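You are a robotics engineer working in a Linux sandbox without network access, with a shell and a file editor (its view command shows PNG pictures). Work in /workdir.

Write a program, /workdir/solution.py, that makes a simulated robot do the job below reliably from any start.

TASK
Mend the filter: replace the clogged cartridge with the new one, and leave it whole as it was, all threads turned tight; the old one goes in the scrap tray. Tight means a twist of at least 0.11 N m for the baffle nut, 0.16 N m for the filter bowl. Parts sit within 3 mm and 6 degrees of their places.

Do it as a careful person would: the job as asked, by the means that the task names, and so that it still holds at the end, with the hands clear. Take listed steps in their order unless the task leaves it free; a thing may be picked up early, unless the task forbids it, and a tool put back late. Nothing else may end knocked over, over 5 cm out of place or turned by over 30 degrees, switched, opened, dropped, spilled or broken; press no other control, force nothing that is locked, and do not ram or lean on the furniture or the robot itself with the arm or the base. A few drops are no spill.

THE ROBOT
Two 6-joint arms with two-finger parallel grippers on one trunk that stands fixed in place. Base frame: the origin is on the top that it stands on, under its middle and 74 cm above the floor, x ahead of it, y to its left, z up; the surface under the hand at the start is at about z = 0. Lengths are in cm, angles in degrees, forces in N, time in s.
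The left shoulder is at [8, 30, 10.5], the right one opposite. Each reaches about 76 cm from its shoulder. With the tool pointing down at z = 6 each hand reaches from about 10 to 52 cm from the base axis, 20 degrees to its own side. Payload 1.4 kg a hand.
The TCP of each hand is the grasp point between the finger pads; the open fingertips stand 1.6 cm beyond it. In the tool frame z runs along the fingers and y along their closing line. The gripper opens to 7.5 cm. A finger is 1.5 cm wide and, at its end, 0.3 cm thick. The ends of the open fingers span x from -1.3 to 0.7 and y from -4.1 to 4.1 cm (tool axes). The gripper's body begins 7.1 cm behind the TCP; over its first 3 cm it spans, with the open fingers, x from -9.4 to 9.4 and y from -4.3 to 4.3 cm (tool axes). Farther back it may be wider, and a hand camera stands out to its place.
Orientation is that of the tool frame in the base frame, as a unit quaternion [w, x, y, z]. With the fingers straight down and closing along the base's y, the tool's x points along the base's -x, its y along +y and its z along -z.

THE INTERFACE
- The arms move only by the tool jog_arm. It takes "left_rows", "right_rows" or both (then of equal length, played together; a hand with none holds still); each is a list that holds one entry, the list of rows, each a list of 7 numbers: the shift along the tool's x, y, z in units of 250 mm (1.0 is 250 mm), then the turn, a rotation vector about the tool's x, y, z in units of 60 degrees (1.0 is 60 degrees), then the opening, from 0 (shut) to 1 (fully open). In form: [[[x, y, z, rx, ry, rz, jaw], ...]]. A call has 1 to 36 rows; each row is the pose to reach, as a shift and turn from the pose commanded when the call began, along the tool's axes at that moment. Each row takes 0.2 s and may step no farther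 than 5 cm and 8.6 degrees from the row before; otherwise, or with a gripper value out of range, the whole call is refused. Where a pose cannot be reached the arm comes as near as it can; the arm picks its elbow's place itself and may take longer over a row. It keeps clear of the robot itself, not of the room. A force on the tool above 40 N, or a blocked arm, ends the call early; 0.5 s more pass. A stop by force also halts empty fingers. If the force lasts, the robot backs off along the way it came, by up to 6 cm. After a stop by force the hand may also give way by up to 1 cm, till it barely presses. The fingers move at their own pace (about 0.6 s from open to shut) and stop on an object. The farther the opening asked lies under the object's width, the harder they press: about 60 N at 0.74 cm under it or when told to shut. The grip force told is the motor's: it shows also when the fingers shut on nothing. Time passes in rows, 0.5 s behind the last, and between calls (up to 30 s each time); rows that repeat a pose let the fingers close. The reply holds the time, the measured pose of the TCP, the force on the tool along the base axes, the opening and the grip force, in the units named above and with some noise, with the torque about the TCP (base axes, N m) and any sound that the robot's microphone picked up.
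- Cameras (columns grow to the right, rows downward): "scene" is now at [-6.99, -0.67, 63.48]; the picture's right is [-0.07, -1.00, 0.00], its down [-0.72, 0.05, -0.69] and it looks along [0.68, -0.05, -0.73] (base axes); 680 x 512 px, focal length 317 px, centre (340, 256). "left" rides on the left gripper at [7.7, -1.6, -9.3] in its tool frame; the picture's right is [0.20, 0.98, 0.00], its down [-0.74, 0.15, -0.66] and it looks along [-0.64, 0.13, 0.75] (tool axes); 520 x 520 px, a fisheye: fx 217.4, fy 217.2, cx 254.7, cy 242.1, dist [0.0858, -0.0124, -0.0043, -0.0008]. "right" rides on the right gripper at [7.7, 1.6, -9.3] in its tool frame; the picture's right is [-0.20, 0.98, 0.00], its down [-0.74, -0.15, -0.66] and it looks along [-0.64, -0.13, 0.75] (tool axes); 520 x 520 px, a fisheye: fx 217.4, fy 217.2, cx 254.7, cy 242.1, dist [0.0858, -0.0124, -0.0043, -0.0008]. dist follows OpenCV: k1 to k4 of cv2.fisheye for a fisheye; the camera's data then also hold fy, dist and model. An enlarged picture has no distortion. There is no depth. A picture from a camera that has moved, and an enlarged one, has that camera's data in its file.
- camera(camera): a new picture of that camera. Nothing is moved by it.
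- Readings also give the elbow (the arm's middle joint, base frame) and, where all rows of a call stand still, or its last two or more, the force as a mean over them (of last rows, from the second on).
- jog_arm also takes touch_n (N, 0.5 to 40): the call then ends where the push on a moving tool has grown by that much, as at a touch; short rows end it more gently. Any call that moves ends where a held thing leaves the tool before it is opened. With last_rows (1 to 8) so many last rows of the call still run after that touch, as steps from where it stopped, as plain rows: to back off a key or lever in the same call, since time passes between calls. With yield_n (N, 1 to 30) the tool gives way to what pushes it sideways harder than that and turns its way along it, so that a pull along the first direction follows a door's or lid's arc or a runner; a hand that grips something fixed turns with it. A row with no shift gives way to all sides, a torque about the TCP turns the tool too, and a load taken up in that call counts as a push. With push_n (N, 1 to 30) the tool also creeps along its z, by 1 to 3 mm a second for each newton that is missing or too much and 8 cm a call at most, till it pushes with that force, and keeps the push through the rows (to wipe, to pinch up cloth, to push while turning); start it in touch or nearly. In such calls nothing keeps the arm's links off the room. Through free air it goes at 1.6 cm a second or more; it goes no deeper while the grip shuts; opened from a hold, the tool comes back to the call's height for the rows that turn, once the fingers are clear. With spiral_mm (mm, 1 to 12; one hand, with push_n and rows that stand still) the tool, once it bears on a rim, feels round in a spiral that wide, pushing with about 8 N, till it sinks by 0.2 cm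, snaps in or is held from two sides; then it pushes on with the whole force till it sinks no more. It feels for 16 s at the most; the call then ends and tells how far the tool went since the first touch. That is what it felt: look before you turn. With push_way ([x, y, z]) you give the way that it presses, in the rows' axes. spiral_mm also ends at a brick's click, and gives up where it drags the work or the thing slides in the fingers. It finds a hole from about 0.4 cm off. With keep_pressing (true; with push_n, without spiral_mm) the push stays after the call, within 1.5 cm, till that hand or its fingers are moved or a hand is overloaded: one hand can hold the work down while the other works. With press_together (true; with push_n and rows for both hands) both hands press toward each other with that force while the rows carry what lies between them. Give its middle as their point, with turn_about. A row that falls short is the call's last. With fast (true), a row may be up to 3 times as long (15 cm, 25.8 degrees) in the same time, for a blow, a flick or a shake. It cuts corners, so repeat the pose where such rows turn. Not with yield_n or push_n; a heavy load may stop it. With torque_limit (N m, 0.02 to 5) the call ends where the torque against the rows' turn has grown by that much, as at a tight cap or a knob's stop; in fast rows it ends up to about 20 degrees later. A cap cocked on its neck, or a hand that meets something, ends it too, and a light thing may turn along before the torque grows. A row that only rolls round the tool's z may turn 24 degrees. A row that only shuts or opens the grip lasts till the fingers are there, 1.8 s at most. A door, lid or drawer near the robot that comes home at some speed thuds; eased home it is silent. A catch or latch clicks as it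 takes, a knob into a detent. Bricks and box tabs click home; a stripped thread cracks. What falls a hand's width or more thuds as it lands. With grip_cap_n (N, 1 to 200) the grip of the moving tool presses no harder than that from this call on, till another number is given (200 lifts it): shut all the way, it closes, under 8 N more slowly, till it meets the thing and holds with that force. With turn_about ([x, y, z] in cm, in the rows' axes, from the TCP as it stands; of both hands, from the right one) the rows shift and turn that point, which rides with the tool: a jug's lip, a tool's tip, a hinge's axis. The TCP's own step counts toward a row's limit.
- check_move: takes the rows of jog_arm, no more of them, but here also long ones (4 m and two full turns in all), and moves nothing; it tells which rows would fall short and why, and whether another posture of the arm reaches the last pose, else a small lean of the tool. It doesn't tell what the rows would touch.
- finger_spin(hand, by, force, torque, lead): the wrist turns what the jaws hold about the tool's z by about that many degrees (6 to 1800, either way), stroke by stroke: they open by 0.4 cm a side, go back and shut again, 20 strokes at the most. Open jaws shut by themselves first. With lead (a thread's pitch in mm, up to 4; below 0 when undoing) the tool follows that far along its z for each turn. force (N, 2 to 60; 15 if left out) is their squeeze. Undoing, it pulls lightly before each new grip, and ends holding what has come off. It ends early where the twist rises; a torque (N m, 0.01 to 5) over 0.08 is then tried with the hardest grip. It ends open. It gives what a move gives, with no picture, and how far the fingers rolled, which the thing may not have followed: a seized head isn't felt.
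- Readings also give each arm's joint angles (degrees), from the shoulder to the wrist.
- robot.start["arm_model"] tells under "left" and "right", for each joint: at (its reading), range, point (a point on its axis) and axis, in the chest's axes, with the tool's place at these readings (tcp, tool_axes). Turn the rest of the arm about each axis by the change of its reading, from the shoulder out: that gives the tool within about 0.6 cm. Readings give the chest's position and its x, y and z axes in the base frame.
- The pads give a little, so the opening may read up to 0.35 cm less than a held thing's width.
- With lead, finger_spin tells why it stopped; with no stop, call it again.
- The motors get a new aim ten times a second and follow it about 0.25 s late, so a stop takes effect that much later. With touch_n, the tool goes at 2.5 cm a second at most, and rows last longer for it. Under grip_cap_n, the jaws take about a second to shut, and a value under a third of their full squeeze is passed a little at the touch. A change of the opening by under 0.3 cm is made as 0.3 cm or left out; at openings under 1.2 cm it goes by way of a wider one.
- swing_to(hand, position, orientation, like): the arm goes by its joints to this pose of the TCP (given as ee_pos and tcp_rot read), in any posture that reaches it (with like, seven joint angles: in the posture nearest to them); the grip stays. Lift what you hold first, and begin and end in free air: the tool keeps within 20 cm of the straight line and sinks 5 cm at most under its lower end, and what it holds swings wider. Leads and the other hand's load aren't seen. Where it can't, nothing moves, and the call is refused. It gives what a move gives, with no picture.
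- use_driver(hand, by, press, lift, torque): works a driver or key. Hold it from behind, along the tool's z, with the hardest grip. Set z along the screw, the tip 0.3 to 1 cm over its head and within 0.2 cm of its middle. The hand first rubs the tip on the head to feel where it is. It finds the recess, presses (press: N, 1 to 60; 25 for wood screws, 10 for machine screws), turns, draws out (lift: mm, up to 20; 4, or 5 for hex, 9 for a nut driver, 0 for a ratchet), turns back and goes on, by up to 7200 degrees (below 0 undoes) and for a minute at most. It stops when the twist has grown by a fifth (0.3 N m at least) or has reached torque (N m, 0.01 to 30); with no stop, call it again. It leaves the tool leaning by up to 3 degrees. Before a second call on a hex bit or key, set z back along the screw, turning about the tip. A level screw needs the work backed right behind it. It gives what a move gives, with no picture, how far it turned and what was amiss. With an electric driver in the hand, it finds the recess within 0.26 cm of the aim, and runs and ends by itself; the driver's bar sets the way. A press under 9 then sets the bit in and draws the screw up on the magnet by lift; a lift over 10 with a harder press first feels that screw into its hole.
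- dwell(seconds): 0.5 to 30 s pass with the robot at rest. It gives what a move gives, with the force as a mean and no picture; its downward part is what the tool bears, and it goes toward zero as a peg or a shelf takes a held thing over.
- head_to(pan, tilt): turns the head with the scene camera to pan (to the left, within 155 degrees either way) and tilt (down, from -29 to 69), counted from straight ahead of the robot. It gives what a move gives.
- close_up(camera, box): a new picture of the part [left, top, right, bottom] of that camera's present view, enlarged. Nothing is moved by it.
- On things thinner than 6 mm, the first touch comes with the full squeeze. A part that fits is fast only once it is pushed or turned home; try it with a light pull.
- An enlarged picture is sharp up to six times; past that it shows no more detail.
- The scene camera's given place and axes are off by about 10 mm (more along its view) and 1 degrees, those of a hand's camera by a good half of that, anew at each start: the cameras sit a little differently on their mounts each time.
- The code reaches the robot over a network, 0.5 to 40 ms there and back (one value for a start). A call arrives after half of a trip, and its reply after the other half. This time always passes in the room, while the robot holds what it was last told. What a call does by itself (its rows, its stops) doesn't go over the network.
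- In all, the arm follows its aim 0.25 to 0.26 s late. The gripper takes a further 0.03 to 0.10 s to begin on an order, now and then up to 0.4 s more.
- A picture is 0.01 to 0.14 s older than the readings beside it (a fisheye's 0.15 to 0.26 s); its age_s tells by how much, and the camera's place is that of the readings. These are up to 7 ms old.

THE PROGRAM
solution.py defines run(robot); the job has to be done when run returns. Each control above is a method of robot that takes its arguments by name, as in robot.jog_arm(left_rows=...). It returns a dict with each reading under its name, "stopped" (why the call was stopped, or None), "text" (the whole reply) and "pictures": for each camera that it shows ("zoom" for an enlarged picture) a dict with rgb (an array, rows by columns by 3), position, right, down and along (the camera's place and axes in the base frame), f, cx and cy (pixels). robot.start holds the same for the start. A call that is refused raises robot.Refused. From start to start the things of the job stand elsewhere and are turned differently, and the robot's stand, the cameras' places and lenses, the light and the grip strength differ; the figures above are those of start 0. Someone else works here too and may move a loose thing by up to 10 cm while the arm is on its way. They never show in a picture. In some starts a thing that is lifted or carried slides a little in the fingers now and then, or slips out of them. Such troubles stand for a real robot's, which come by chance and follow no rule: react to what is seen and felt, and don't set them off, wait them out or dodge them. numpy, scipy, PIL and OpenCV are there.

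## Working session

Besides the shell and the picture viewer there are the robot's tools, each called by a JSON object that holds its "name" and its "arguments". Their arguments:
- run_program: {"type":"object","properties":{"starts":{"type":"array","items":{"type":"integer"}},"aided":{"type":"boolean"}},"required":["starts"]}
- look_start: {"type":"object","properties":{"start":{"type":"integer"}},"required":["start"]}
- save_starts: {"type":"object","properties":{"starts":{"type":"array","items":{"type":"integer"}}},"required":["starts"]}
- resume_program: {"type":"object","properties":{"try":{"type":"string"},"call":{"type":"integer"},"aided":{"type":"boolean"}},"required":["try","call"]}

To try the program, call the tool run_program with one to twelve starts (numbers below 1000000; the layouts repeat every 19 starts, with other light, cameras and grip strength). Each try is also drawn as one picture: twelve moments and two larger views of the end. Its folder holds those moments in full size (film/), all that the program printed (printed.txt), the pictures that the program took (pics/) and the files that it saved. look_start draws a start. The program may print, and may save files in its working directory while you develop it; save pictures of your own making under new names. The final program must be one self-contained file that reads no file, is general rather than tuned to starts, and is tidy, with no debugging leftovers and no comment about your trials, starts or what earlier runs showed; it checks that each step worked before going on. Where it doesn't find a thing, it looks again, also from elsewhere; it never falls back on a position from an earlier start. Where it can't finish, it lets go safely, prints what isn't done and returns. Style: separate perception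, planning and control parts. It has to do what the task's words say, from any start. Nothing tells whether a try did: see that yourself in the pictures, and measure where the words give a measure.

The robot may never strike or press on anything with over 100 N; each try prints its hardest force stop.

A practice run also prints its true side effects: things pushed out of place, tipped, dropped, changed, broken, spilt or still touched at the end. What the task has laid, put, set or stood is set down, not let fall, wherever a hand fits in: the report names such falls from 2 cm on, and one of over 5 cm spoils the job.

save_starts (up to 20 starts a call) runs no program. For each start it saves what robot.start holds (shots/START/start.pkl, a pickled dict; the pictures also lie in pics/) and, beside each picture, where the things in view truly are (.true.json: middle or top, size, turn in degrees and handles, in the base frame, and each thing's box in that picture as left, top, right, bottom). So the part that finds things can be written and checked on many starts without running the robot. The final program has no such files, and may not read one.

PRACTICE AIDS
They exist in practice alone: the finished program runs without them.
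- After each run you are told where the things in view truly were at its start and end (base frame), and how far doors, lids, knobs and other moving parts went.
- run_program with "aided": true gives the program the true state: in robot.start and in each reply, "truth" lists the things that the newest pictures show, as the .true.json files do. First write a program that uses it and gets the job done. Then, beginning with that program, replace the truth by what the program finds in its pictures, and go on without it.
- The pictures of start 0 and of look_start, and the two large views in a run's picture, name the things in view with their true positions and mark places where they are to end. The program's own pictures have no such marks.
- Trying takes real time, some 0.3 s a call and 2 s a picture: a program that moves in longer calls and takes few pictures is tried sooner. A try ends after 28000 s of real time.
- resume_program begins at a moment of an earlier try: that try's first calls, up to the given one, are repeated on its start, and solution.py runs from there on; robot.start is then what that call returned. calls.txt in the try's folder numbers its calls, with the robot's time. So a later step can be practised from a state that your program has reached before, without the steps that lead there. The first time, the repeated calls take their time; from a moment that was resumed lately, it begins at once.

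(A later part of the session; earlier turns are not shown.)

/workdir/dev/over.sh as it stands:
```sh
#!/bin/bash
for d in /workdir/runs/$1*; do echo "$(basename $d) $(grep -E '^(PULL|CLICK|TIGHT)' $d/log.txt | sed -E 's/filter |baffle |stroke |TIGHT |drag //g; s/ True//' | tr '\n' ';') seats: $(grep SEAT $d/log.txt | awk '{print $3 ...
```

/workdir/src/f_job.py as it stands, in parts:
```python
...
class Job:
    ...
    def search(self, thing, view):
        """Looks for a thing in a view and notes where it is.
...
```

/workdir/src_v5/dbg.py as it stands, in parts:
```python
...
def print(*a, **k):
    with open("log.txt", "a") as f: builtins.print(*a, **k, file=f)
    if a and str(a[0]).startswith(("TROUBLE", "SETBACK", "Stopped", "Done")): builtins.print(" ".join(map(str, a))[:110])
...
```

{"name": "run_program", "arguments": {"starts": [63,64,67,68,69,70,71,72,73,74,75,76], "aided": true}}

```text
start 63: the program ran to its end; ended at 1235 s after 618 calls; force stops 0; side effects: none; picture: runs/036_start63/film.png
truly, at the start (base frame, cm): cartridge middle [36.8, 20.2, 2.5], turned -144.0 degrees; baffle nut middle [34.0, 4.0, 9.0], turned -90.0 degrees; filter bowl middle [34.0, 4.0, 9.0], turned -90.0 degrees; bowl guard middle [34.0, 4.0, 7.9], turned -90.0 degrees; scrap tray top [38.5, -13.5, 1.2], turned -90.0 degrees; scrap tray middle [38.5, -13.5, 2.2], turned -90.0 degrees; yellow cloth middle [26.6, -43.0, 1.7], its own corners [[36.7, -40.4, 0.8], [34.6, -48.5, 0.1], [21.4, -46.5, 0.1], [21.7, -32.9, 0.1]], 29% lying open; grey t-shirt middle [30.7, 51.7, 4.4], its own corners (two of the hem, then the upper outer ends) [[31.6, 42.3, 0.4], [28.8, 52.7, 0.2], [43.6, 43.6, 1.2], [24.8, 44.8, 0.1]], the middle of its top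 edge [34.0, 62.7, 0.4], 12% lying open; filter head middle [34.0, 4.0, 5.2], turned -90.0 degrees; filter service board middle [34.0, 4.0, 1.0], turned -90.0 degrees; filter leaflet middle [56.6, -0.9, 13.3], turned -89.0 degrees
truly, at the end (base frame, cm): cartridge middle [34.0, 4.0, 6.6], turned -172.0 degrees; baffle nut middle [34.0, 3.9, 9.0], turned 83.0 degrees; filter bowl middle [34.0, 3.9, 9.0], turned 94.0 degrees; bowl guard middle [34.0, 3.9, 7.9], turned -89.0 degrees; clogged cartridge middle [38.4, -13.6, 2.9], turned -128.0 degrees; scrap tray top [38.5, -13.5, 1.2], turned -90.0 degrees; yellow cloth middle [26.6, -43.0, 1.7], its own corners [[36.7, -40.4, 0.8], [34.6, -48.5, 0.1], [21.4, -46.5, 0.1], [21.7, -32.9, 0.1]], 29% lying open; grey t-shirt middle [30.7, 51.7, 4.4], its own corners (two of the hem, then the upper outer ends) [[31.6, 42.3, 0.4], [28.8, 52.7, 0.2], [43.6, 43.6, 1.2], [24.8, 44.8, 0.1]], the middle of its top edge [34.0, 62.7, 0.4], 12% lying open; scrap tray middle [38.5, -13.5, 2.2], turned -90.0 degrees; filter head middle [34.0, 3.9, 5.2], turned -90.0 degrees; filter service board middle [34.0, 4.0, 1.0], turned -90.0 degrees
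Done: the filter is mended.

start 64: the program ran to its end; ended at 1273 s after 639 calls; force stops 0; side effects: none; picture: runs/036_start64/film.png
truly, at the start (base frame, cm): cartridge middle [26.5, 16.0, 2.5], turned 137.0 degrees; baffle nut middle [29.0, 4.0, 9.0], turned -90.0 degrees; filter bowl middle [29.0, 4.0, 9.0], turned -90.0 degrees; bowl guard middle [29.0, 4.0, 7.9], turned -90.0 degrees; scrap tray top [33.5, -13.5, 1.2], turned -90.0 degrees; scrap tray middle [33.5, -13.5, 2.2], turned -90.0 degrees; yellow cloth middle [21.6, -43.0, 1.7], its own corners [[31.7, -40.4, 0.8], [29.6, -48.5, 0.1], [16.4, -46.5, 0.1], [16.7, -32.9, 0.1]], 29% lying open; filter leaflet middle [51.5, -4.9, 13.3], turned -90.0 degrees; grey t-shirt middle [25.7, 51.7, 4.4], its own corners (two of the hem, then the upper outer ends) [[26.6, 42.3, 0.4], [23.8, 52.7, 0.2], [38.6, 43.6, 1.2], [19.8, 44.8, 0.1]], the middle of its top edge [29.0, 62.7, 0.4], 12% lying open; filter head middle [29.0, 4.0, 5.2], turned -90.0 degrees; filter service board middle [29.0, 4.0, 1.0], turned -90.0 degrees
truly, at the end (base frame, cm): cartridge middle [29.0, 4.0, 6.6], turned 129.0 degrees; baffle nut middle [29.0, 4.0, 9.0], turned 63.0 degrees; filter bowl middle [29.0, 4.0, 9.0], turned 28.0 degrees; bowl guard middle [29.0, 4.0, 7.9], turned -89.0 degrees; clogged cartridge middle [34.4, -13.7, 2.9], turned -144.0 degrees; scrap tray top [33.5, -13.5, 1.2], turned -90.0 degrees; yellow cloth middle [21.6, -43.0, 1.7], its own corners [[31.7, -40.4, 0.8], [29.6, -48.5, 0.1], [16.4, -46.5, 0.1], [16.7, -32.9, 0.1]], 29% lying open; grey t-shirt middle [25.7, 51.7, 4.4], its own corners (two of the hem, then the upper outer ends) [[26.6, 42.3, 0.4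], [23.8, 52.7, 0.2], [38.6, 43.6, 1.2], [19.8, 44.8, 0.1]], the middle of its top edge [29.0, 62.7, 0.4], 12% lying open; scrap tray middle [33.5, -13.5, 2.2], turned -90.0 degrees; filter head middle [29.0, 4.0, 5.2], turned -90.0 degrees; filter service board middle [29.0, 4.0, 1.0], turned -90.0 degrees; filter leaflet middle [51.5, -4.9, 13.3], turned -90.0 degrees
Done: the filter is mended.

start 67: the program ran to its end; ended at 1335 s after 690 calls; force stops 0; side effects: none; picture: runs/036_start67/film.png
truly, at the start (base frame, cm): cartridge middle [31.1, 16.1, 2.5], turned 132.0 degrees; baffle nut middle [34.0, -1.0, 9.0], turned -90.0 degrees; filter bowl middle [34.0, -1.0, 9.0], turned -90.0 degrees; bowl guard middle [34.0, -1.0, 7.9], turned -90.0 degrees; clogged cartridge middle [34.0, -1.0, 6.6], turned -90.0 degrees; scrap tray top [38.5, -18.5, 1.2], turned -90.0 degrees; scrap tray middle [38.5, -18.5, 2.2], turned -90.0 degrees; grey t-shirt middle [30.7, 46.7, 4.4], its own corners (two of the hem, then the upper outer ends) [[31.6, 37.3, 0.4], [28.8, 47.7, 0.2], [43.6, 38.6, 1.2], [24.8, 39.8, 0.1]], the middle of its top edge [34.0, 57.7, 0.4], 12% lying open; yellow cloth middle [26.6, -48.0, 1.7], its own corners [[36.7, -45.4, 0.8], [34.6, -53.5, 0.1], [21.4, -51.5, 0.1], [21.7, -37.9, 0.1]], 29% lying open; filter leaflet middle [57.0, 6.3, 13.3], turned -92.0 degrees; filter head middle [34.0, -1.0, 5.2], turned -90.0 degrees; filter service board middle [34.0, -1.0, 1.0], turned -90.0 degrees
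truly, at the end (base frame, cm): cartridge middle [34.0, -1.0, 6.6], turned 111.0 degrees; baffle nut middle [34.0, -1.0, 9.0], turned 83.0 degrees; filter bowl middle [34.0, -1.0, 9.0], turned 91.0 degrees; bowl guard middle [34.0, -1.0, 7.9], turned -90.0 degrees; clogged cartridge middle [38.4, -18.4, 2.9], turned -130.0 degrees; scrap tray top [38.5, -18.5, 1.2], turned -90.0 degrees; grey t-shirt middle [30.7, 46.7, 4.4], its own corners (two of the hem, then the upper outer ends) [[31.6, 37.3, 0.4], [28.8, 47.7, 0.2], [43.6, 38.6, 1.2], [24.8, 39.8, 0.1]], the middle of its top edge [34.0, 57.7, 0.4], 12% lying open; yellow cloth middle [26.6, -48.0, 1.7], its own corners [[36.7, -45.4, 0.8], [34.6, -53.5, 0.1], [21.4, -51.5, 0.1], [21.7, -37.9, 0.1]], 29% lying open; scrap tray middle [38.5, -18.5, 2.2], turned -90.0 degrees; filter leaflet middle [57.0, 6.3, 13.3], turned -92.0 degrees; filter head middle [34.0, -1.0, 5.2], turned -90.0 degrees; filter service board middle [34.0, -1.0, 1.0], turned -90.0 degrees; folded grey t-shirt middle [15.4, 73.1, 2.9], turned -89.0 degrees
Done: the filter is mended.

start 68: the program ran to its end; ended at 1242 s after 614 calls; force stops 0; side effects: none; picture: runs/036_start68/film.png
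truly, at the start (base frame, cm): cartridge middle [32.4, 10.7, 2.5], turned -63.0 degrees; baffle nut middle [29.0, -1.0, 9.0], turned -90.0 degrees; filter bowl middle [29.0, -1.0, 9.0], turned -90.0 degrees; bowl guard middle [29.0, -1.0, 7.9], turned -90.0 degrees; scrap tray top [33.5, -18.5, 1.2], turned -90.0 degrees; scrap tray middle [33.5, -18.5, 2.2], turned -90.0 degrees; grey t-shirt middle [25.7, 46.7, 4.4], its own corners (two of the hem, then the upper outer ends) [[26.6, 37.3, 0.4], [23.8, 47.7, 0.2], [38.6, 38.6, 1.2], [19.8, 39.8, 0.1]], the middle of its top edge [29.0, 57.7, 0.4], 12% lying open; yellow cloth middle [21.6, -48.0, 1.7], its own corners [[31.7, -45.4, 0.8], [29.6, -53.5, 0.1], [16.4, -51.5, 0.1], [16.7, -37.9, 0.1]], 29% lying open; filter leaflet middle [54.5, -0.9, 13.3], turned -82.0 degrees; filter head middle [29.0, -1.0, 5.2], turned -90.0 degrees; filter service board middle [29.0, -1.0, 1.0], turned -90.0 degrees
truly, at the end (base frame, cm): cartridge middle [29.1, -1.1, 6.6], turned -79.0 degrees; baffle nut middle [29.0, -1.1, 9.0], turned 74.0 degrees; filter bowl middle [29.0, -1.1, 9.0], turned 58.0 degrees; bowl guard middle [29.0, -1.1, 7.9], turned -88.0 degrees; clogged cartridge middle [33.3, -18.6, 2.9], turned -133.0 degrees; scrap tray top [33.5, -18.5, 1.2], turned -90.0 degrees; grey t-shirt middle [25.7, 46.7, 4.4], its own corners (two of the hem, then the upper outer ends) [[26.6, 37.3, 0.4], [23.8, 47.7, 0.2], [38.6, 38.6, 1.2], [19.8, 39.8, 0.1]], the middle of its top edge [29.0, 57.7, 0.4], 12% lying open; yellow cloth middle [21.6, -48.0, 1.7], its own corners [[31.7, -45.4, 0.8], [29.6, -53.5, 0.1], [16.4, -51.5, 0.1], [16.7, -37.9, 0.1]], 29% lying open; scrap tray middle [33.5, -18.5, 2.2],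 turned -90.0 degrees; filter head middle [29.0, -1.1, 5.2], turned -91.0 degrees; filter service board middle [29.0, -1.0, 1.0], turned -90.0 degrees; filter leaflet middle [54.5, -0.9, 13.3], turned -82.0 degrees
Done: the filter is mended.

start 69: the program ran to its end; ended at 1273 s after 640 calls; force stops 0; side effects: none; picture: runs/036_start69/film.png
truly, at the start (base frame, cm): cartridge middle [29.0, 6.7, 2.5], turned -6.0 degrees; baffle nut middle [34.0, 14.0, 9.0], turned -90.0 degrees; filter bowl middle [34.0, 14.0, 9.0], turned -90.0 degrees; bowl guard middle [34.0, 14.0, 7.9], turned -90.0 degrees; clogged cartridge middle [34.0, 14.0, 6.6], turned -90.0 degrees; scrap tray top [38.5, -3.5, 1.2], turned -90.0 degrees; yellow cloth middle [26.6, -33.0, 1.7], its own corners [[36.7, -30.4, 0.8], [34.6, -38.5, 0.1], [21.4, -36.5, 0.1], [21.7, -22.9, 0.1]], 29% lying open; filter head middle [34.0, 14.0, 5.2], turned -90.0 degrees; filter service board middle [34.0, 14.0, 1.0], turned -90.0 degrees; filter leaflet middle [59.9, 19.2, 13.3], turned -96.0 degrees; scrap tray middle [38.5, -3.5, 2.2], turned -90.0 degrees; grey t-shirt middle [30.7, 61.7, 4.4], its own corners (two of the hem, then the upper outer ends) [[31.6, 52.3, 0.4], [28.8, 62.7, 0.2], [43.6, 53.6, 1.2], [24.8, 54.8, 0.1]], the middle of its top edge [34.0, 72.7, 0.4], 12% lying open
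truly, at the end (base frame, cm): cartridge middle [34.1, 14.0, 6.6], turned -81.0 degrees; baffle nut middle [34.0, 14.0, 9.0], turned 71.0 degrees; filter bowl middle [34.0, 14.0, 9.0], turned 80.0 degrees; bowl guard middle [34.0, 14.0, 7.9], turned -90.0 degrees; clogged cartridge middle [38.3, -3.6, 2.9], turned -61.0 degrees; scrap tray top [38.5, -3.5, 1.2], turned -90.0 degrees; yellow cloth middle [26.6, -33.0, 1.7], its own corners [[36.7, -30.4, 0.8], [34.6, -38.5, 0.1], [21.4, -36.5, 0.1], [21.7, -22.9, 0.1]], 29% lying open; filter head middle [34.0, 14.0, 5.2], turned -90.0 degrees; grey t-shirt middle [30.7, 61.7, 4.4], its own corners (two of the hem, then the upper outer ends) [[31.6, 52.3, 0.4], [28.8, 62.7, 0.2], [43.6, 53.6, 1.2], [24.8, 54.8, 0.1]], the middle of its top edge [34.0, 72.7, 0.4], 12% lying open; filter service board middle [34.0, 14.0, 1.0], turned -90.0 degrees; filter leaflet middle [59.9, 19.2, 13.3], turned -96.0 degrees; scrap tray middle [38.5, -3.5, 2.2], turned -90.0 degrees
SETBACK the filter bowl has slid to the fingertips t988
Done: the filter is mended.

start 70: the program ran to its end; ended at 1197 s after 598 calls; force stops 0; side effects: none; picture: runs/036_start70/film.png
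truly, at the start (base frame, cm): cartridge middle [33.3, 21.4, 2.5], turned 28.0 degrees; baffle nut middle [34.0, 14.0, 9.0], turned -90.0 degrees; filter bowl middle [34.0, 14.0, 9.0], turned -90.0 degrees; bowl guard middle [34.0, 14.0, 7.9], turned -90.0 degrees; clogged cartridge middle [34.0, 14.0, 6.6], turned -90.0 degrees; scrap tray top [38.5, -3.5, 1.2], turned -90.0 degrees; yellow cloth middle [26.6, -33.0, 1.7], its own corners [[36.7, -30.4, 0.8], [34.6, -38.5, 0.1], [21.4, -36.5, 0.1], [21.7, -22.9, 0.1]], 29% lying open; filter head middle [34.0, 14.0, 5.2], turned -90.0 degrees; filter service board middle [34.0, 14.0, 1.0], turned -90.0 degrees; scrap tray middle [38.5, -3.5, 2.2], turned -90.0 degrees; filter leaflet middle [61.6, 4.3, 13.3], turned -91.0 degrees; grey t-shirt middle [30.7, 61.7, 4.4], its own corners (two of the hem, then the upper outer ends) [[31.6, 52.3, 0.4], [28.8, 62.7, 0.2], [43.6, 53.6, 1.2], [24.8, 54.8, 0.1]], the middle of its top edge [34.0, 72.7, 0.4], 12% lying open
truly, at the end (base frame, cm): cartridge middle [34.1, 14.0, 6.6], turned 76.0 degrees; baffle nut middle [34.0, 14.0, 9.0], turned 71.0 degrees; filter bowl middle [34.0, 14.0, 9.0], turned 87.0 degrees; bowl guard middle [34.0, 14.0, 7.9], turned -84.0 degrees; clogged cartridge middle [39.5, -3.5, 2.9], turned -61.0 degrees; scrap tray top [38.5, -3.5, 1.2], turned -90.0 degrees; yellow cloth middle [26.6, -33.0, 1.7], its own corners [[36.7, -30.4, 0.8], [34.6, -38.5, 0.1], [21.4, -36.5, 0.1], [21.7, -22.9, 0.1]], 29% lying open; filter head middle [34.0, 14.0, 5.2], turned -91.0 degrees; grey t-shirt middle [30.7, 61.7, 4.4], its own corners (two of the hem, then the upper outer ends) [[31.6, 52.3, 0.4], [28.8, 62.7, 0.2], [43.6, 53.6, 1.2], [24.8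, 54.8, 0.1]], the middle of its top edge [34.0, 72.7, 0.4], 12% lying open; filter service board middle [34.0, 14.0, 1.0], turned -90.0 degrees; scrap tray middle [38.5, -3.5, 2.2], turned -90.0 degrees
Done: the filter is mended.

start 71: the program ran to its end; ended at 1209 s after 596 calls; force stops 0; side effects: none; picture: runs/036_start71/film.png
truly, at the start (base frame, cm): cartridge middle [43.5, 7.4, 2.5], turned 138.0 degrees; baffle nut middle [34.0, 9.0, 9.0], turned -90.0 degrees; filter bowl middle [34.0, 9.0, 9.0], turned -90.0 degrees; bowl guard middle [34.0, 9.0, 7.9], turned -90.0 degrees; clogged cartridge middle [34.0, 9.0, 6.6], turned -90.0 degrees; scrap tray top [38.5, -8.5, 1.2], turned -90.0 degrees; yellow cloth middle [26.6, -38.0, 1.7], its own corners [[36.7, -35.4, 0.8], [34.6, -43.5, 0.1], [21.4, -41.5, 0.1], [21.7, -27.9, 0.1]], 29% lying open; filter head middle [34.0, 9.0, 5.2], turned -90.0 degrees; scrap tray middle [38.5, -8.5, 2.2], turned -90.0 degrees; filter service board middle [34.0, 9.0, 1.0], turned -90.0 degrees; filter leaflet middle [59.4, 10.3, 13.3], turned -90.0 degrees; grey t-shirt middle [30.7, 56.7, 4.4], its own corners (two of the hem, then the upper outer ends) [[31.6, 47.3, 0.4], [28.8, 57.7, 0.2], [43.6, 48.6, 1.2], [24.8, 49.8, 0.1]], the middle of its top edge [34.0, 67.7, 0.4], 12% lying open
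truly, at the end (base frame, cm): cartridge middle [34.0, 9.0, 6.6], turned 83.0 degrees; baffle nut middle [34.0, 9.0, 9.0], turned 81.0 degrees; filter bowl middle [34.0, 9.0, 9.0], turned 84.0 degrees; bowl guard middle [34.0, 9.0, 7.9], turned -83.0 degrees; clogged cartridge middle [38.6, -8.5, 2.9], turned -59.0 degrees; scrap tray top [38.5, -8.5, 1.2], turned -90.0 degrees; yellow cloth middle [26.6, -38.0, 1.7], its own corners [[36.7, -35.4, 0.8], [34.6, -43.5, 0.1], [21.4, -41.5, 0.1], [21.7, -27.9, 0.1]], 29% lying open; grey t-shirt middle [30.7, 56.7, 4.4], its own corners (two of the hem, then the upper outer ends) [[31.6, 47.3, 0.4], [28.8, 57.7, 0.2], [43.6, 48.6, 1.2], [24.8, 49.8, 0.1]], the middle of its top edge [34.0, 67.7, 0.4], 12% lying open; filter head middle [34.0, 9.0, 5.2], turned -91.0 degrees; filter service board middle [34.0, 9.0, 1.0], turned -90.0 degrees; scrap tray middle [38.5, -8.5, 2.2], turned -90.0 degrees; filter leaflet middle [59.4, 10.3, 13.3], turned -90.0 degrees
Done: the filter is mended.

start 72: the program ran to its end; ended at 1234 s after 609 calls; force stops 0; side effects: none; picture: runs/036_start72/film.png
truly, at the start (base frame, cm): cartridge middle [36.1, 15.0, 2.5], turned 38.0 degrees; baffle nut middle [34.0, 4.0, 9.0], turned -90.0 degrees; filter bowl middle [34.0, 4.0, 9.0], turned -90.0 degrees; bowl guard middle [34.0, 4.0, 7.9], turned -90.0 degrees; scrap tray top [38.5, -13.5, 1.2], turned -90.0 degrees; scrap tray middle [38.5, -13.5, 2.2], turned -90.0 degrees; yellow cloth middle [26.6, -43.0, 1.7], its own corners [[36.7, -40.4, 0.8], [34.6, -48.5, 0.1], [21.4, -46.5, 0.1], [21.7, -32.9, 0.1]], 29% lying open; grey t-shirt middle [30.7, 51.7, 4.4], its own corners (two of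 the hem, then the upper outer ends) [[31.6, 42.3, 0.4], [28.8, 52.7, 0.2], [43.6, 43.6, 1.2], [24.8, 44.8, 0.1]], the middle of its top edge [34.0, 62.7, 0.4], 12% lying open; filter head middle [34.0, 4.0, 5.2], turned -90.0 degrees; filter service board middle [34.0, 4.0, 1.0], turned -90.0 degrees; filter leaflet middle [58.6, 1.4, 13.3], turned -94.0 degrees
truly, at the end (base frame, cm): cartridge middle [34.0, 3.9, 6.6], turned -42.0 degrees; baffle nut middle [34.0, 4.0, 9.0], turned 84.0 degrees; filter bowl middle [34.0, 4.0, 9.0], turned 108.0 degrees; bowl guard middle [34.0, 4.0, 7.9], turned -88.0 degrees; clogged cartridge middle [38.4, -13.6, 2.9], turned -143.0 degrees; scrap tray top [38.5, -13.5, 1.2], turned -90.0 degrees; yellow cloth middle [26.6, -43.0, 1.7], its own corners [[36.7, -40.4, 0.8], [34.6, -48.5, 0.1], [21.4, -46.5, 0.1], [21.7, -32.9, 0.1]], 29% lying open; grey t-shirt middle [30.7, 51.7, 4.4], its own corners (two of the hem, then the upper outer ends) [[31.6, 42.3, 0.4], [28.8, 52.7, 0.2], [43.6, 43.6, 1.2], [24.8, 44.8, 0.1]], the middle of its top edge [34.0, 62.7, 0.4], 12% lying open; scrap tray middle [38.5, -13.5, 2.2], turned -90.0 degrees; filter head middle [34.0, 4.0, 5.2], turned -91.0 degrees; filter service board middle [34.0, 4.0, 1.0], turned -90.0 degrees
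Done: the filter is mended.

start 73: the program ran to its end; ended at 1217 s after 593 calls; force stops 0; side effects: none; picture: runs/036_start73/film.png
truly, at the start (base frame, cm): cartridge middle [26.8, 18.2, 2.5], turned -9.0 degrees; baffle nut middle [29.0, 4.0, 9.0], turned -90.0 degrees; filter bowl middle [29.0, 4.0, 9.0], turned -90.0 degrees; bowl guard middle [29.0, 4.0, 7.9], turned -90.0 degrees; scrap tray top [33.5, -13.5, 1.2], turned -90.0 degrees; scrap tray middle [33.5, -13.5, 2.2], turned -90.0 degrees; yellow cloth middle [21.6, -43.0, 1.7], its own corners [[31.7, -40.4, 0.8], [29.6, -48.5, 0.1], [16.4, -46.5, 0.1], [16.7, -32.9, 0.1]], 29% lying open; filter leaflet middle [55.2, 7.5, 13.3], turned -86.0 degrees; grey t-shirt middle [25.7, 51.7, 4.4], its own corners (two of the hem, then the upper outer ends) [[26.6, 42.3, 0.4], [23.8, 52.7, 0.2], [38.6, 43.6, 1.2], [19.8, 44.8, 0.1]], the middle of its top edge [29.0, 62.7, 0.4], 12% lying open; filter head middle [29.0, 4.0, 5.2], turned -90.0 degrees; filter service board middle [29.0, 4.0, 1.0], turned -90.0 degrees
truly, at the end (base frame, cm): cartridge middle [29.1, 4.0, 6.6], turned -17.0 degrees; baffle nut middle [29.1, 4.0, 9.0], turned 88.0 degrees; filter bowl middle [29.1, 4.0, 9.0], turned 93.0 degrees; bowl guard middle [29.1, 4.0, 7.9], turned -90.0 degrees; clogged cartridge middle [33.4, -13.5, 2.9], turned -143.0 degrees; scrap tray top [33.5, -13.5, 1.2], turned -90.0 degrees; yellow cloth middle [21.6, -43.0, 1.7], its own corners [[31.7, -40.4, 0.8], [29.6, -48.5, 0.1], [16.4, -46.5, 0.1], [16.7, -32.9, 0.1]], 29% lying open; grey t-shirt middle [25.7, 51.7, 4.4], its own corners (two of the hem, then the upper outer ends) [[26.6, 42.3, 0.4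], [23.8, 52.7, 0.2], [38.6, 43.6, 1.2], [19.8, 44.8, 0.1]], the middle of its top edge [29.0, 62.7, 0.4], 12% lying open; scrap tray middle [33.5, -13.5, 2.2], turned -90.0 degrees; filter head middle [29.1, 4.0, 5.2], turned -90.0 degrees; filter service board middle [29.0, 4.0, 1.0], turned -90.0 degrees; filter leaflet middle [55.2, 7.5, 13.3], turned -86.0 degrees
Done: the filter is mended.

start 74: the program ran to its end; ended at 1429 s after 768 calls; force stops 0; side effects: none; picture: runs/036_start74/film.png
truly, at the start (base frame, cm): cartridge middle [33.9, 24.3, 2.5], turned -145.0 degrees; baffle nut middle [29.0, 14.0, 9.0], turned -90.0 degrees; filter bowl middle [29.0, 14.0, 9.0], turned -90.0 degrees; bowl guard middle [29.0, 14.0, 7.9], turned -90.0 degrees; clogged cartridge middle [29.0, 14.0, 6.6], turned -90.0 degrees; scrap tray top [33.5, -3.5, 1.2], turned -90.0 degrees; filter leaflet middle [55.3, 15.8, 13.3], turned -84.0 degrees; filter head middle [29.0, 14.0, 5.2], turned -90.0 degrees; yellow cloth middle [21.6, -33.0, 1.7], its own corners [[31.7, -30.4, 0.8], [29.6, -38.5, 0.1], [16.4, -36.5, 0.1], [16.7, -22.9, 0.1]], 29% lying open; filter service board middle [29.0, 14.0, 1.0], turned -90.0 degrees; scrap tray middle [33.5, -3.5, 2.2], turned -90.0 degrees; grey t-shirt middle [25.7, 61.7, 4.4], its own corners (two of the hem, then the upper outer ends) [[26.6, 52.3, 0.4], [23.8, 62.7, 0.2], [38.6, 53.6, 1.2], [19.8, 54.8, 0.1]], the middle of its top edge [29.0, 72.7, 0.4], 12% lying open
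truly, at the end (base frame, cm): cartridge middle [29.1, 14.0, 6.6], turned -170.0 degrees; baffle nut middle [29.0, 14.0, 9.0], turned 65.0 degrees; filter bowl middle [29.0, 14.0, 9.0], turned 83.0 degrees; bowl guard middle [29.0, 14.0, 7.9], turned -86.0 degrees; clogged cartridge middle [33.3, -3.5, 2.9], turned -61.0 degrees; scrap tray top [33.5, -3.5, 1.2], turned -90.0 degrees; yellow cloth middle [21.6, -33.0, 1.7], its own corners [[31.7, -30.4, 0.8], [29.6, -38.5, 0.1], [16.4, -36.5, 0.1], [16.7, -22.9, 0.1]], 29% lying open; filter head middle [29.0, 14.0, 5.2], turned -91.0 degrees; grey t-shirt middle [25.7, 61.7, 4.4], its own corners (two of the hem, then the upper outer ends) [[26.6, 52.3, 0.4], [23.8, 62.7, 0.2], [38.6, 53.6, 1.2], [19.8, 54.8, 0.1]], the middle of its top edge [29.0, 72.7, 0.4], 12% lying open; filter service board middle [29.0, 14.0, 1.0], turned -90.0 degrees; filter leaflet middle [55.3, 15.8, 13.3], turned -84.0 degrees; scrap tray middle [33.5, -3.5, 2.2], turned -90.0 degrees
Done: the filter is mended.

start 75: the program ran to its end; ended at 1185 s after 587 calls; force stops 0; side effects: none; picture: runs/036_start75/film.png
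truly, at the start (base frame, cm): cartridge middle [30.7, 18.1, 2.5], turned 152.0 degrees; baffle nut middle [34.0, 4.0, 9.0], turned -90.0 degrees; filter bowl middle [34.0, 4.0, 9.0], turned -90.0 degrees; bowl guard middle [34.0, 4.0, 7.9], turned -90.0 degrees; scrap tray top [38.5, -13.5, 1.2], turned -90.0 degrees; scrap tray middle [38.5, -13.5, 2.2], turned -90.0 degrees; yellow cloth middle [26.6, -43.0, 1.7], its own corners [[36.7, -40.4, 0.8], [34.6, -48.5, 0.1], [21.4, -46.5, 0.1], [21.7, -32.9, 0.1]], 29% lying open; grey t-shirt middle [30.7, 51.7, 4.4], its own corners (two of the hem, then the upper outer ends) [[31.6, 42.3, 0.4], [28.8, 52.7, 0.2], [43.6, 43.6, 1.2], [24.8, 44.8, 0.1]], the middle of its top edge [34.0, 62.7, 0.4], 12% lying open; filter leaflet middle [58.3, 9.3, 13.3], turned -90.0 degrees; filter head middle [34.0, 4.0, 5.2], turned -90.0 degrees; filter service board middle [34.0, 4.0, 1.0], turned -90.0 degrees
truly, at the end (base frame, cm): cartridge middle [34.0, 4.0, 6.6], turned 134.0 degrees; baffle nut middle [34.0, 4.0, 9.0], turned 83.0 degrees; filter bowl middle [34.0, 4.0, 9.0], turned 91.0 degrees; bowl guard middle [34.0, 4.0, 7.9], turned -88.0 degrees; clogged cartridge middle [38.4, -13.6, 2.9], turned -128.0 degrees; scrap tray top [38.5, -13.5, 1.2], turned -90.0 degrees; yellow cloth middle [26.6, -43.0, 1.7], its own corners [[36.7, -40.4, 0.8], [34.6, -48.5, 0.1], [21.4, -46.5, 0.1], [21.7, -32.9, 0.1]], 29% lying open; grey t-shirt middle [30.7, 51.7, 4.4], its own corners (two of the hem, then the upper outer ends) [[31.6, 42.3, 0.4], [28.8, 52.7, 0.2], [43.6, 43.6, 1.2], [24.8, 44.8, 0.1]], the middle of its top edge [34.0, 62.7, 0.4], 12% lying open; scrap tray middle [38.5, -13.5, 2.2], turned -90.0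 degrees; filter head middle [34.0, 4.0, 5.2], turned -91.0 degrees; filter service board middle [34.0, 4.0, 1.0], turned -90.0 degrees; filter leaflet middle [58.3, 9.3, 13.3], turned -90.0 degrees
Done: the filter is mended.

start 76: the program ran to its end; ended at 1203 s after 591 calls; force stops 0; side effects: none; picture: runs/036_start76/film.png
truly, at the start (base frame, cm): cartridge middle [31.7, -8.8, 2.5], turned -68.0 degrees; baffle nut middle [34.0, -1.0, 9.0], turned -90.0 degrees; filter bowl middle [34.0, -1.0, 9.0], turned -90.0 degrees; bowl guard middle [34.0, -1.0, 7.9], turned -90.0 degrees; scrap tray top [37.8, 9.0, 1.2], turned 4.0 degrees; grey t-shirt middle [30.7, 46.7, 4.4], its own corners (two of the hem, then the upper outer ends) [[31.6, 37.3, 0.4], [28.8, 47.7, 0.2], [43.6, 38.6, 1.2], [24.8, 39.8, 0.1]], the middle of its top edge [34.0, 57.7, 0.4], 12% lying open; scrap tray middle [37.8, 9.0, 2.2], turned 4.0 degrees; yellow cloth middle [26.6, -48.0, 1.7], its own corners [[36.7, -45.4, 0.8], [34.6, -53.5, 0.1], [21.4, -51.5, 0.1], [21.7, -37.9, 0.1]], 29% lying open; filter head middle [34.0, -1.0, 5.2], turned -90.0 degrees; filter leaflet middle [58.8, -4.7, 13.3], turned -90.0 degrees; filter service board middle [34.0, -1.0, 1.0], turned -90.0 degrees
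truly, at the end (base frame, cm): cartridge middle [34.0, -1.1, 6.6], turned -45.0 degrees; baffle nut middle [34.0, -1.0, 9.0], turned 78.0 degrees; filter bowl middle [34.0, -1.0, 9.0], turned 144.0 degrees; bowl guard middle [34.0, -1.0, 7.9], turned -90.0 degrees; clogged cartridge middle [37.8, 9.0, 2.9], turned -134.0 degrees; scrap tray top [37.8, 9.0, 1.2], turned 4.0 degrees; grey t-shirt middle [30.7, 46.7, 4.4], its own corners (two of the hem, then the upper outer ends) [[31.6, 37.3, 0.4], [28.8, 47.7, 0.2], [43.6, 38.6, 1.2], [24.8, 39.8, 0.1]], the middle of its top edge [34.0, 57.7, 0.4], 12% lying open; yellow cloth middle [26.6, -48.0, 1.7], its own corners [[36.7, -45.4, 0.8], [34.6, -53.5, 0.1], [21.4, -51.5, 0.1], [21.7, -37.9, 0.1]], 29% lying open; scrap tray middle [37.8, 9.0, 2.2], turned 4.0 degrees; filter head middle [34.0, -1.0, 5.2], turned -91.0 degrees; filter service board middle [34.0, -1.0, 1.0], turned -90.0 degrees
Done: the filter is mended.
```

```bash
cd /workdir; dev/over.sh 036; for d in runs/036*; do echo "$(basename $d) $(grep '  fix' $d/log.txt | grep -v FAILED | tr -d '[]' | tr '|' ' ' | awk 'NR>4{n=sqrt($3*$3+$4*$4+$5*$5); t++; if(n>0.6){c++; s=s sprintf(" %.1f/%.2f",n,$10)}} END{print t, c, s}') failed $(grep -c FAILED $d/log.txt)"; done | cut -c1-220; grep -E "^STEP|SEAT|PLAN|SEARCH" runs/036_start74/log.txt | cut -c1-150
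```

```text
036_start63 PULL 10;nut 18 +70 Tz 0.25 0.03;bowl 9 +60 Tz 0.33 0.04;CLICK 9; seats: 1 2 1 4  slides:  low:  search: 2 setb: 0 t1234
036_start64 PULL 14;nut 18 +82 Tz 0.27 0.03;bowl 9 +125 Tz 0.33 0.04;CLICK 11; seats: 1 2 1 1  slides:  low:  search: 2 setb: 0 t1272
036_start67 PULL 16;nut 18 +68 Tz 0.26 0.03;bowl 9 +63 Tz 0.33 0.04;CLICK 13; seats: 1 10 1 1  slides:  low:  search: 2 setb: 0 t1335
036_start68 PULL 18;nut 18 +68 Tz 0.26 0.03;bowl 9 +69 Tz 0.48 0.04;CLICK 17; seats: 2 2 1 1  slides:  low:  search: 2 setb: 0 t1242
036_start69 PULL 14;nut 18 +71 Tz 0.23 0.02;bowl 9 +64 Tz 0.33 0.04;CLICK 11; seats: 1 2 1 3  slides: bowl-3.42  low:  search: 2 setb: 1 t1273
036_start70 PULL 10;nut 18 +72 Tz 0.26 0.04;bowl 9 +67 Tz 0.34 0.06;CLICK 9; seats: 1 2 1 1  slides:  low:  search: 2 setb: 0 t1197
036_start71 PULL 18;nut 18 +80 Tz 0.23 0.02;bowl 9 +59 Tz 0.32 0.03;CLICK 17; seats: 1 2 1 1  slides:  low: cartridge0.29  search: 2 setb: 0 t1209
036_start72 PULL 12;nut 18 +71 Tz 0.24 0.03;bowl 9 +62 Tz 0.31 0.03;CLICK 11; seats: 2 4 1 1  slides:  low:  search: 2 setb: 0 t1234
036_start73 PULL 20;nut 18 +74 Tz 0.26 0.04;bowl 9 +64 Tz 0.38 0.04;CLICK 11; seats: 1 2 1 1  slides:  low:  search: 2 setb: 0 t1217
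036_start74 PULL 10;nut 18 +75 Tz 0.27 0.03;bowl 9 +62 Tz 0.33 0.04;CLICK 5; seats: 1 23 2 1  slides:  low:  search: 2 setb: 0 t1429
036_start75 PULL 12;nut 18 +74 Tz 0.25 0.04;bowl 9 +65 Tz 0.34 0.05;CLICK 9; seats: 1 2 1 1  slides:  low: cartridge0.29  search: 2 setb: 0 t1185
036_start76 PULL 16;nut 18 +77 Tz 0.26 0.03;bowl 9 +66 Tz 0.33 0.04;CLICK 13; seats: 1 2 1 1  slides:  low:  search: 2 setb: 0 t1203
036_start63 84   failed 1
036_start64 84   failed 0
036_start67 85 3  0.9/0.32 1.6/0.39 1.4/0.50 failed 0
036_start68 83 2  0.8/0.29 0.7/0.31 failed 1
036_start69 91   failed 0
036_start70 82 1  0.8/0.30 failed 2
036_start71 84   failed 0
036_start72 84   failed 0
036_start73 84   failed 0
036_start74 82 1  0.7/0.31 failed 4
036_start75 84   failed 0
036_start76 83   failed 1
  SEARCH scrap tray [  4.43 -17.54   0.8 ] score 0.69 ERR [-0.07 -0.04  0.  ] y-90.0 t0
  SEARCH new cartridge [ 4.95 10.29  0.8 ] score 0.59 ERR [ 0.05 -0.01  0.  ] y-145.0 t0
STEP take_off bowl guard t28 cpu 6 head (array([0. , 0. , 5.2]), -90.0, 0)
PLAN bowl guard left lean 20 yaw -32 merit 0.95
STEP take_off filter bowl t125 cpu 9 head (array([0. , 0. , 5.2]), -90.0, 0)
PLAN filter bowl left lean 28 yaw -32 merit 0.92
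STEP take_off baffle nut t292 cpu 14 head (array([0. , 0. , 5.2]), -89.0, 0)
PLAN baffle nut left lean 20 yaw -32 merit 1.00
STEP take_off clogged cartridge t560 cpu 21 head (array([0. , 0. , 5.2]), -89.0, 0)
PLAN clogged cartridge left lean 20 yaw -32 merit 0.78
STEP put_on new cartridge t596 cpu 24 head (array([0. , 0. , 5.2]), -89.0, 0)
PLAN new cartridge left lean 20 yaw -10 merit 1.00
  SEAT new cartridge [0. 0.] at [-0.02 -0.05] above rest -0.02 ERR [-0.04 -0.04 -0.02] y-168.0 t0
STEP put_on baffle nut t644 cpu 25 head (array([0. , 0. , 5.2]), -89.0, 0)
PLAN baffle nut left lean 20 yaw -64 merit 1.00
  SEAT baffle nut [0.  0.5] at [0.05 0.39] above rest 0.40 ERR [ 0.35 -0.1  -0.15] y73.0 t0
  SEAT baffle nut [0. 0.] at [-0.12 -0.  ] above rest 0.41 ERR [ 0.3  -0.14 -0.14] y73.0 t1
  SEAT baffle nut [-0.15  0.  ] at [-0.15  0.08] above rest 0.38 ERR [ 0.32 -0.15 -0.17] y74.0 t1
  SEAT baffle nut [ 0.15 -0.  ] at [ 0.17 -0.06] above rest 0.40 ERR [ 0.31 -0.14 -0.15] y74.0 t1
  SEAT baffle nut [-0.   0.5] at [0.03 0.5 ] above rest 0.40 ERR [ 0.29 -0.08 -0.15] y74.0 t1
  SEAT baffle nut [0. 0.] at [ 0.04 -0.11] above rest 0.41 ERR [ 0.27 -0.21 -0.14] y74.0 t1
  SEAT baffle nut [-0.15  0.  ] at [-0.18  0.15] above rest 0.41 ERR [ 0.32 -0.08 -0.14] y73.0 t1
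  SEAT baffle nut [ 0.15 -0.  ] at [0.11 0.02] above rest 0.41 ERR [ 0.3  -0.14 -0.14] y73.0 t1
  SEAT baffle nut [-0.08 -0.13] at [-0.06 -0.13] above rest 0.41 ERR [ 0.29 -0.18 -0.24] y74.0 t0
  SEAT baffle nut [-0.07  0.13] at [-0.12  0.16] above rest 0.39 ERR [ 0.28 -0.1  -0.16] y73.0 t0
  SEAT baffle nut [ 0.07 -0.13] at [-0.07 -0.11] above rest 0.40 ERR [ 0.28 -0.16 -0.15] y74.0 t0
  SEAT baffle nut [0.08 0.13] at [0.1  0.09] above rest 0.39 ERR [ 0.33 -0.17 -0.16] y73.0 t1
  SEAT baffle nut [0.  0.5] at [-0.05  0.43] above rest 0.42 ERR [ 0.29 -0.11 -0.13] y74.0 t1
  SEAT baffle nut [0. 0.] at [-0.02 -0.  ] above rest 0.40 ERR [ 0.28 -0.09 -0.15] y74.0 t1
  SEAT baffle nut [-0.15  0.  ] at [-0.18  0.03] above rest 0.39 ERR [ 0.26 -0.18 -0.16] y73.0 t1
  SEAT baffle nut [ 0.15 -0.  ] at [ 0.15 -0.07] above rest 0.40 ERR [ 0.29 -0.14 -0.15] y73.0 t1
  SEAT baffle nut [-0.08 -0.13] at [-0.18 -0.14] above rest 0.41 ERR [ 0.28 -0.13 -0.24] y73.0 t0
  SEAT baffle nut [-0.07  0.13] at [-0.1   0.06] above rest 0.42 ERR [ 0.25 -0.09 -0.13] y73.0 t0
  SEAT baffle nut [ 0.07 -0.13] at [ 0.07 -0.1 ] above rest 0.39 ERR [ 0.3  -0.11 -0.16] y73.0 t1
  SEAT baffle nut [0.08 0.13] at [0.03 0.04] above rest 0.62 ERR [ 0.24 -0.18  0.07] y73.0 t3
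  SEAT baffle nut [-0.22 -0.13] at [-0.24 -0.07] above rest 0.61 ERR [ 0.27 -0.14  0.06] y73.0 t2
  SEAT baffle nut [-0.22  0.13] at [-0.2   0.17] above rest 0.61 ERR [ 0.32 -0.15  0.06] y73.0 t3
  SEAT baffle nut [ 0.22 -0.13] at [ 0.36 -0.02] above rest 0.04 ERR [ 0.29 -0.2  -0.01] y73.0 t0
STEP put_on filter bowl t1180 cpu 32 head (array([0. , 0. , 5.2]), -91.0, 0)
PLAN filter bowl left lean 20 yaw -56 merit 1.00
  SEAT filter bowl [0. 0.] at [-0.18 -0.03] above rest 3.65 ERR [ 0.04 -0.04 -0.05] y81.0 t0
  SEAT filter bowl [-0.15  0.  ] at [ 0.03 -0.07] above rest 0.02 ERR [ 0.06 -0.05  0.02] y78.0 t0
STEP put_on bowl guard t1369 cpu 36 head (array([0. , 0. , 5.2]), -91.0, 0)
PLAN bowl guard left lean 20 yaw 8 merit 0.95
  SEAT bowl guard [0. 0.] at [0.08 0.02] above rest 0.02 ERR [ 0.06 -0.01 -0.08] y-86.0 t1
STEP end  t1429 cpu 38 head (array([0. , 0. , 5.2]), -91.0, 0)
```

```bash
cd /workdir/dev; cat > t56.py <<'E'
import glob,re,numpy as np
np.set_printoptions(precision=2,suppress=True,linewidth=200)
R={}
for f in sorted(glob.glob('/workdir/runs/03[2456]*/log.txt')):
    last=None; yaw=None; 
    for l in open(f):
        m=re.search(r'^   [lr] t\d+ \d+ \[[^\]]* y(-?\d+) ',l)
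        if m: yaw=np.radians(int(m.group(1)))
        m=re.match(r'  SEAT (.*?) \[(.*?)\] at \[(.*?)\] above rest (\S+) ERR \[(.*?)\]',l)
        if m:
            e=np.array(m.group(5).split(),float); c,s=np.cos(yaw),np.sin(yaw)
            e=np.array([c*e[0]+s*e[1],-s*e[0]+c*e[1],e[2]])
            R.setdefault((m.group(1),f.split('/')[-2]),[]).append((np.array(m.group(2).split(),float),np.array(m.group(3).split(),float),float(m.group(4)),e))
for p in ('new cartridge','baffle nut','filter bowl','bowl guard'):
    E=np.array([r[0][3] for k,r in R.items() if k[0]==p]); print(p,len(E),'mean',E.mean(0),'sd',E.std(0),'max',np.abs(E).max(0))
    print('  along',np.sort(E[:,0])); print('  tries',np.sort([len(r) for k,r in R.items() if k[0]==p]))
    A=np.array([x[1]-x[0] for k,r in R.items() if k[0]==p for x in r]); print('  at-offset',A.mean(0),A.std(0))
    miss=np.array([np.linalg.norm(x[1]-x[3][:2]) for k,r in R.items() if k[0]==p for x in r[:-1] if np.linalg.norm(x[0])<0.49]); print('  missed at true dist',np.sort(miss)[:20])
E
python3 t56.py
```

```text
new cartridge 44 mean [-0.01  0.05 -0.03] sd [0.11 0.09 0.07] max [0.28 0.22 0.26]
  along [-0.28 -0.21 -0.17 -0.16 -0.14 -0.13 -0.12 -0.12 -0.11 -0.1  -0.1  -0.09 -0.08 -0.08 -0.07 -0.05 -0.03 -0.02 -0.02 -0.02 -0.01 -0.01 -0.01 -0.    0.    0.01  0.02  0.02  0.03  0.03  0.03  0.04  0.05
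  0.06  0.07  0.07  0.07  0.08  0.08  0.12  0.19  0.21  0.22  0.23]
  tries [1 1 1 1 1 1 1 1 1 1 1 1 1 1 1 1 1 1 1 1 1 1 1 1 1 1 1 1 1 1 1 1 1 1 1 1 1 1 2 2 2 2 2 3]
  at-offset [-0.    0.02] [0.07 0.06]
  missed at true dist [0.09 0.19 0.2  0.21 0.23 0.32 0.33]
baffle nut 44 mean [-0.01  0.05 -0.03] sd [0.08 0.1  0.1 ] max [0.35 0.22 0.39]
  along [-0.16 -0.15 -0.11 -0.1  -0.09 -0.09 -0.09 -0.07 -0.07 -0.07 -0.06 -0.06 -0.05 -0.05 -0.05 -0.04 -0.03 -0.03 -0.03 -0.03 -0.03 -0.03 -0.02 -0.01 -0.01 -0.    0.    0.01  0.01  0.02  0.03  0.03  0.04
  0.05  0.05  0.06  0.06  0.06  0.06  0.08  0.08  0.09  0.1   0.35]
  tries [ 2  2  2  2  2  2  2  2  2  2  2  2  2  2  2  2  2  2  2  2  2  2  2  2  2  2  2  2  2  2  2  2  2  2  3  4  4  4  4  4  6  8 10 23]
  at-offset [-0.03  0.  ] [0.06 0.06]
  missed at true dist [0.09 0.1  0.1  0.1  0.14 0.14 0.14 0.15 0.19 0.19 0.19 0.2  0.2  0.2  0.2  0.2  0.2  0.2  0.2  0.2 ]
filter bowl 43 mean [-0.01  0.   -0.03] sd [0.11 0.07 0.07] max [0.37 0.2  0.18]
  along [-0.37 -0.21 -0.16 -0.15 -0.11 -0.11 -0.09 -0.07 -0.06 -0.06 -0.06 -0.05 -0.05 -0.05 -0.05 -0.05 -0.04 -0.04 -0.03 -0.03 -0.03 -0.01 -0.01 -0.    0.01  0.01  0.02  0.03  0.03  0.04  0.04  0.04  0.04
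  0.05  0.06  0.09  0.1   0.12  0.13  0.14  0.15  0.16  0.27]
  tries [1 1 1 1 1 1 1 1 1 1 1 1 1 1 1 1 1 1 1 1 1 1 1 1 1 1 1 1 1 1 1 1 1 1 1 1 1 1 1 1 2 3 3]
  at-offset [-0.   -0.01] [0.08 0.06]
  missed at true dist [0.13 0.17 0.19 0.22 0.24]
bowl guard 43 mean [0.01 0.03 0.  ] sd [0.09 0.07 0.11] max [0.23 0.18 0.66]
  along [-0.12 -0.12 -0.12 -0.11 -0.1  -0.08 -0.08 -0.08 -0.07 -0.06 -0.06 -0.05 -0.05 -0.03 -0.03 -0.03 -0.02 -0.02 -0.01 -0.01 -0.01  0.    0.01  0.03  0.04  0.05  0.05  0.06  0.06  0.06  0.07  0.07  0.07
  0.09  0.1   0.11  0.11  0.11  0.12  0.12  0.15  0.16  0.23]
  tries [ 1  1  1  1  1  1  1  1  1  1  1  1  1  1  1  1  1  1  1  1  1  1  1  1  1  1  1  1  1  1  1  1  1  2  2  2  2  3  3  3  4  6 22]
  at-offset [0.04 0.01] [0.09 0.06]
  missed at true dist [0.01 0.01 0.02 0.02 0.07 0.08 0.08 0.08 0.09 0.09 0.09 0.09 0.09 0.09 0.1  0.11 0.11 0.12 0.12 0.12]
```

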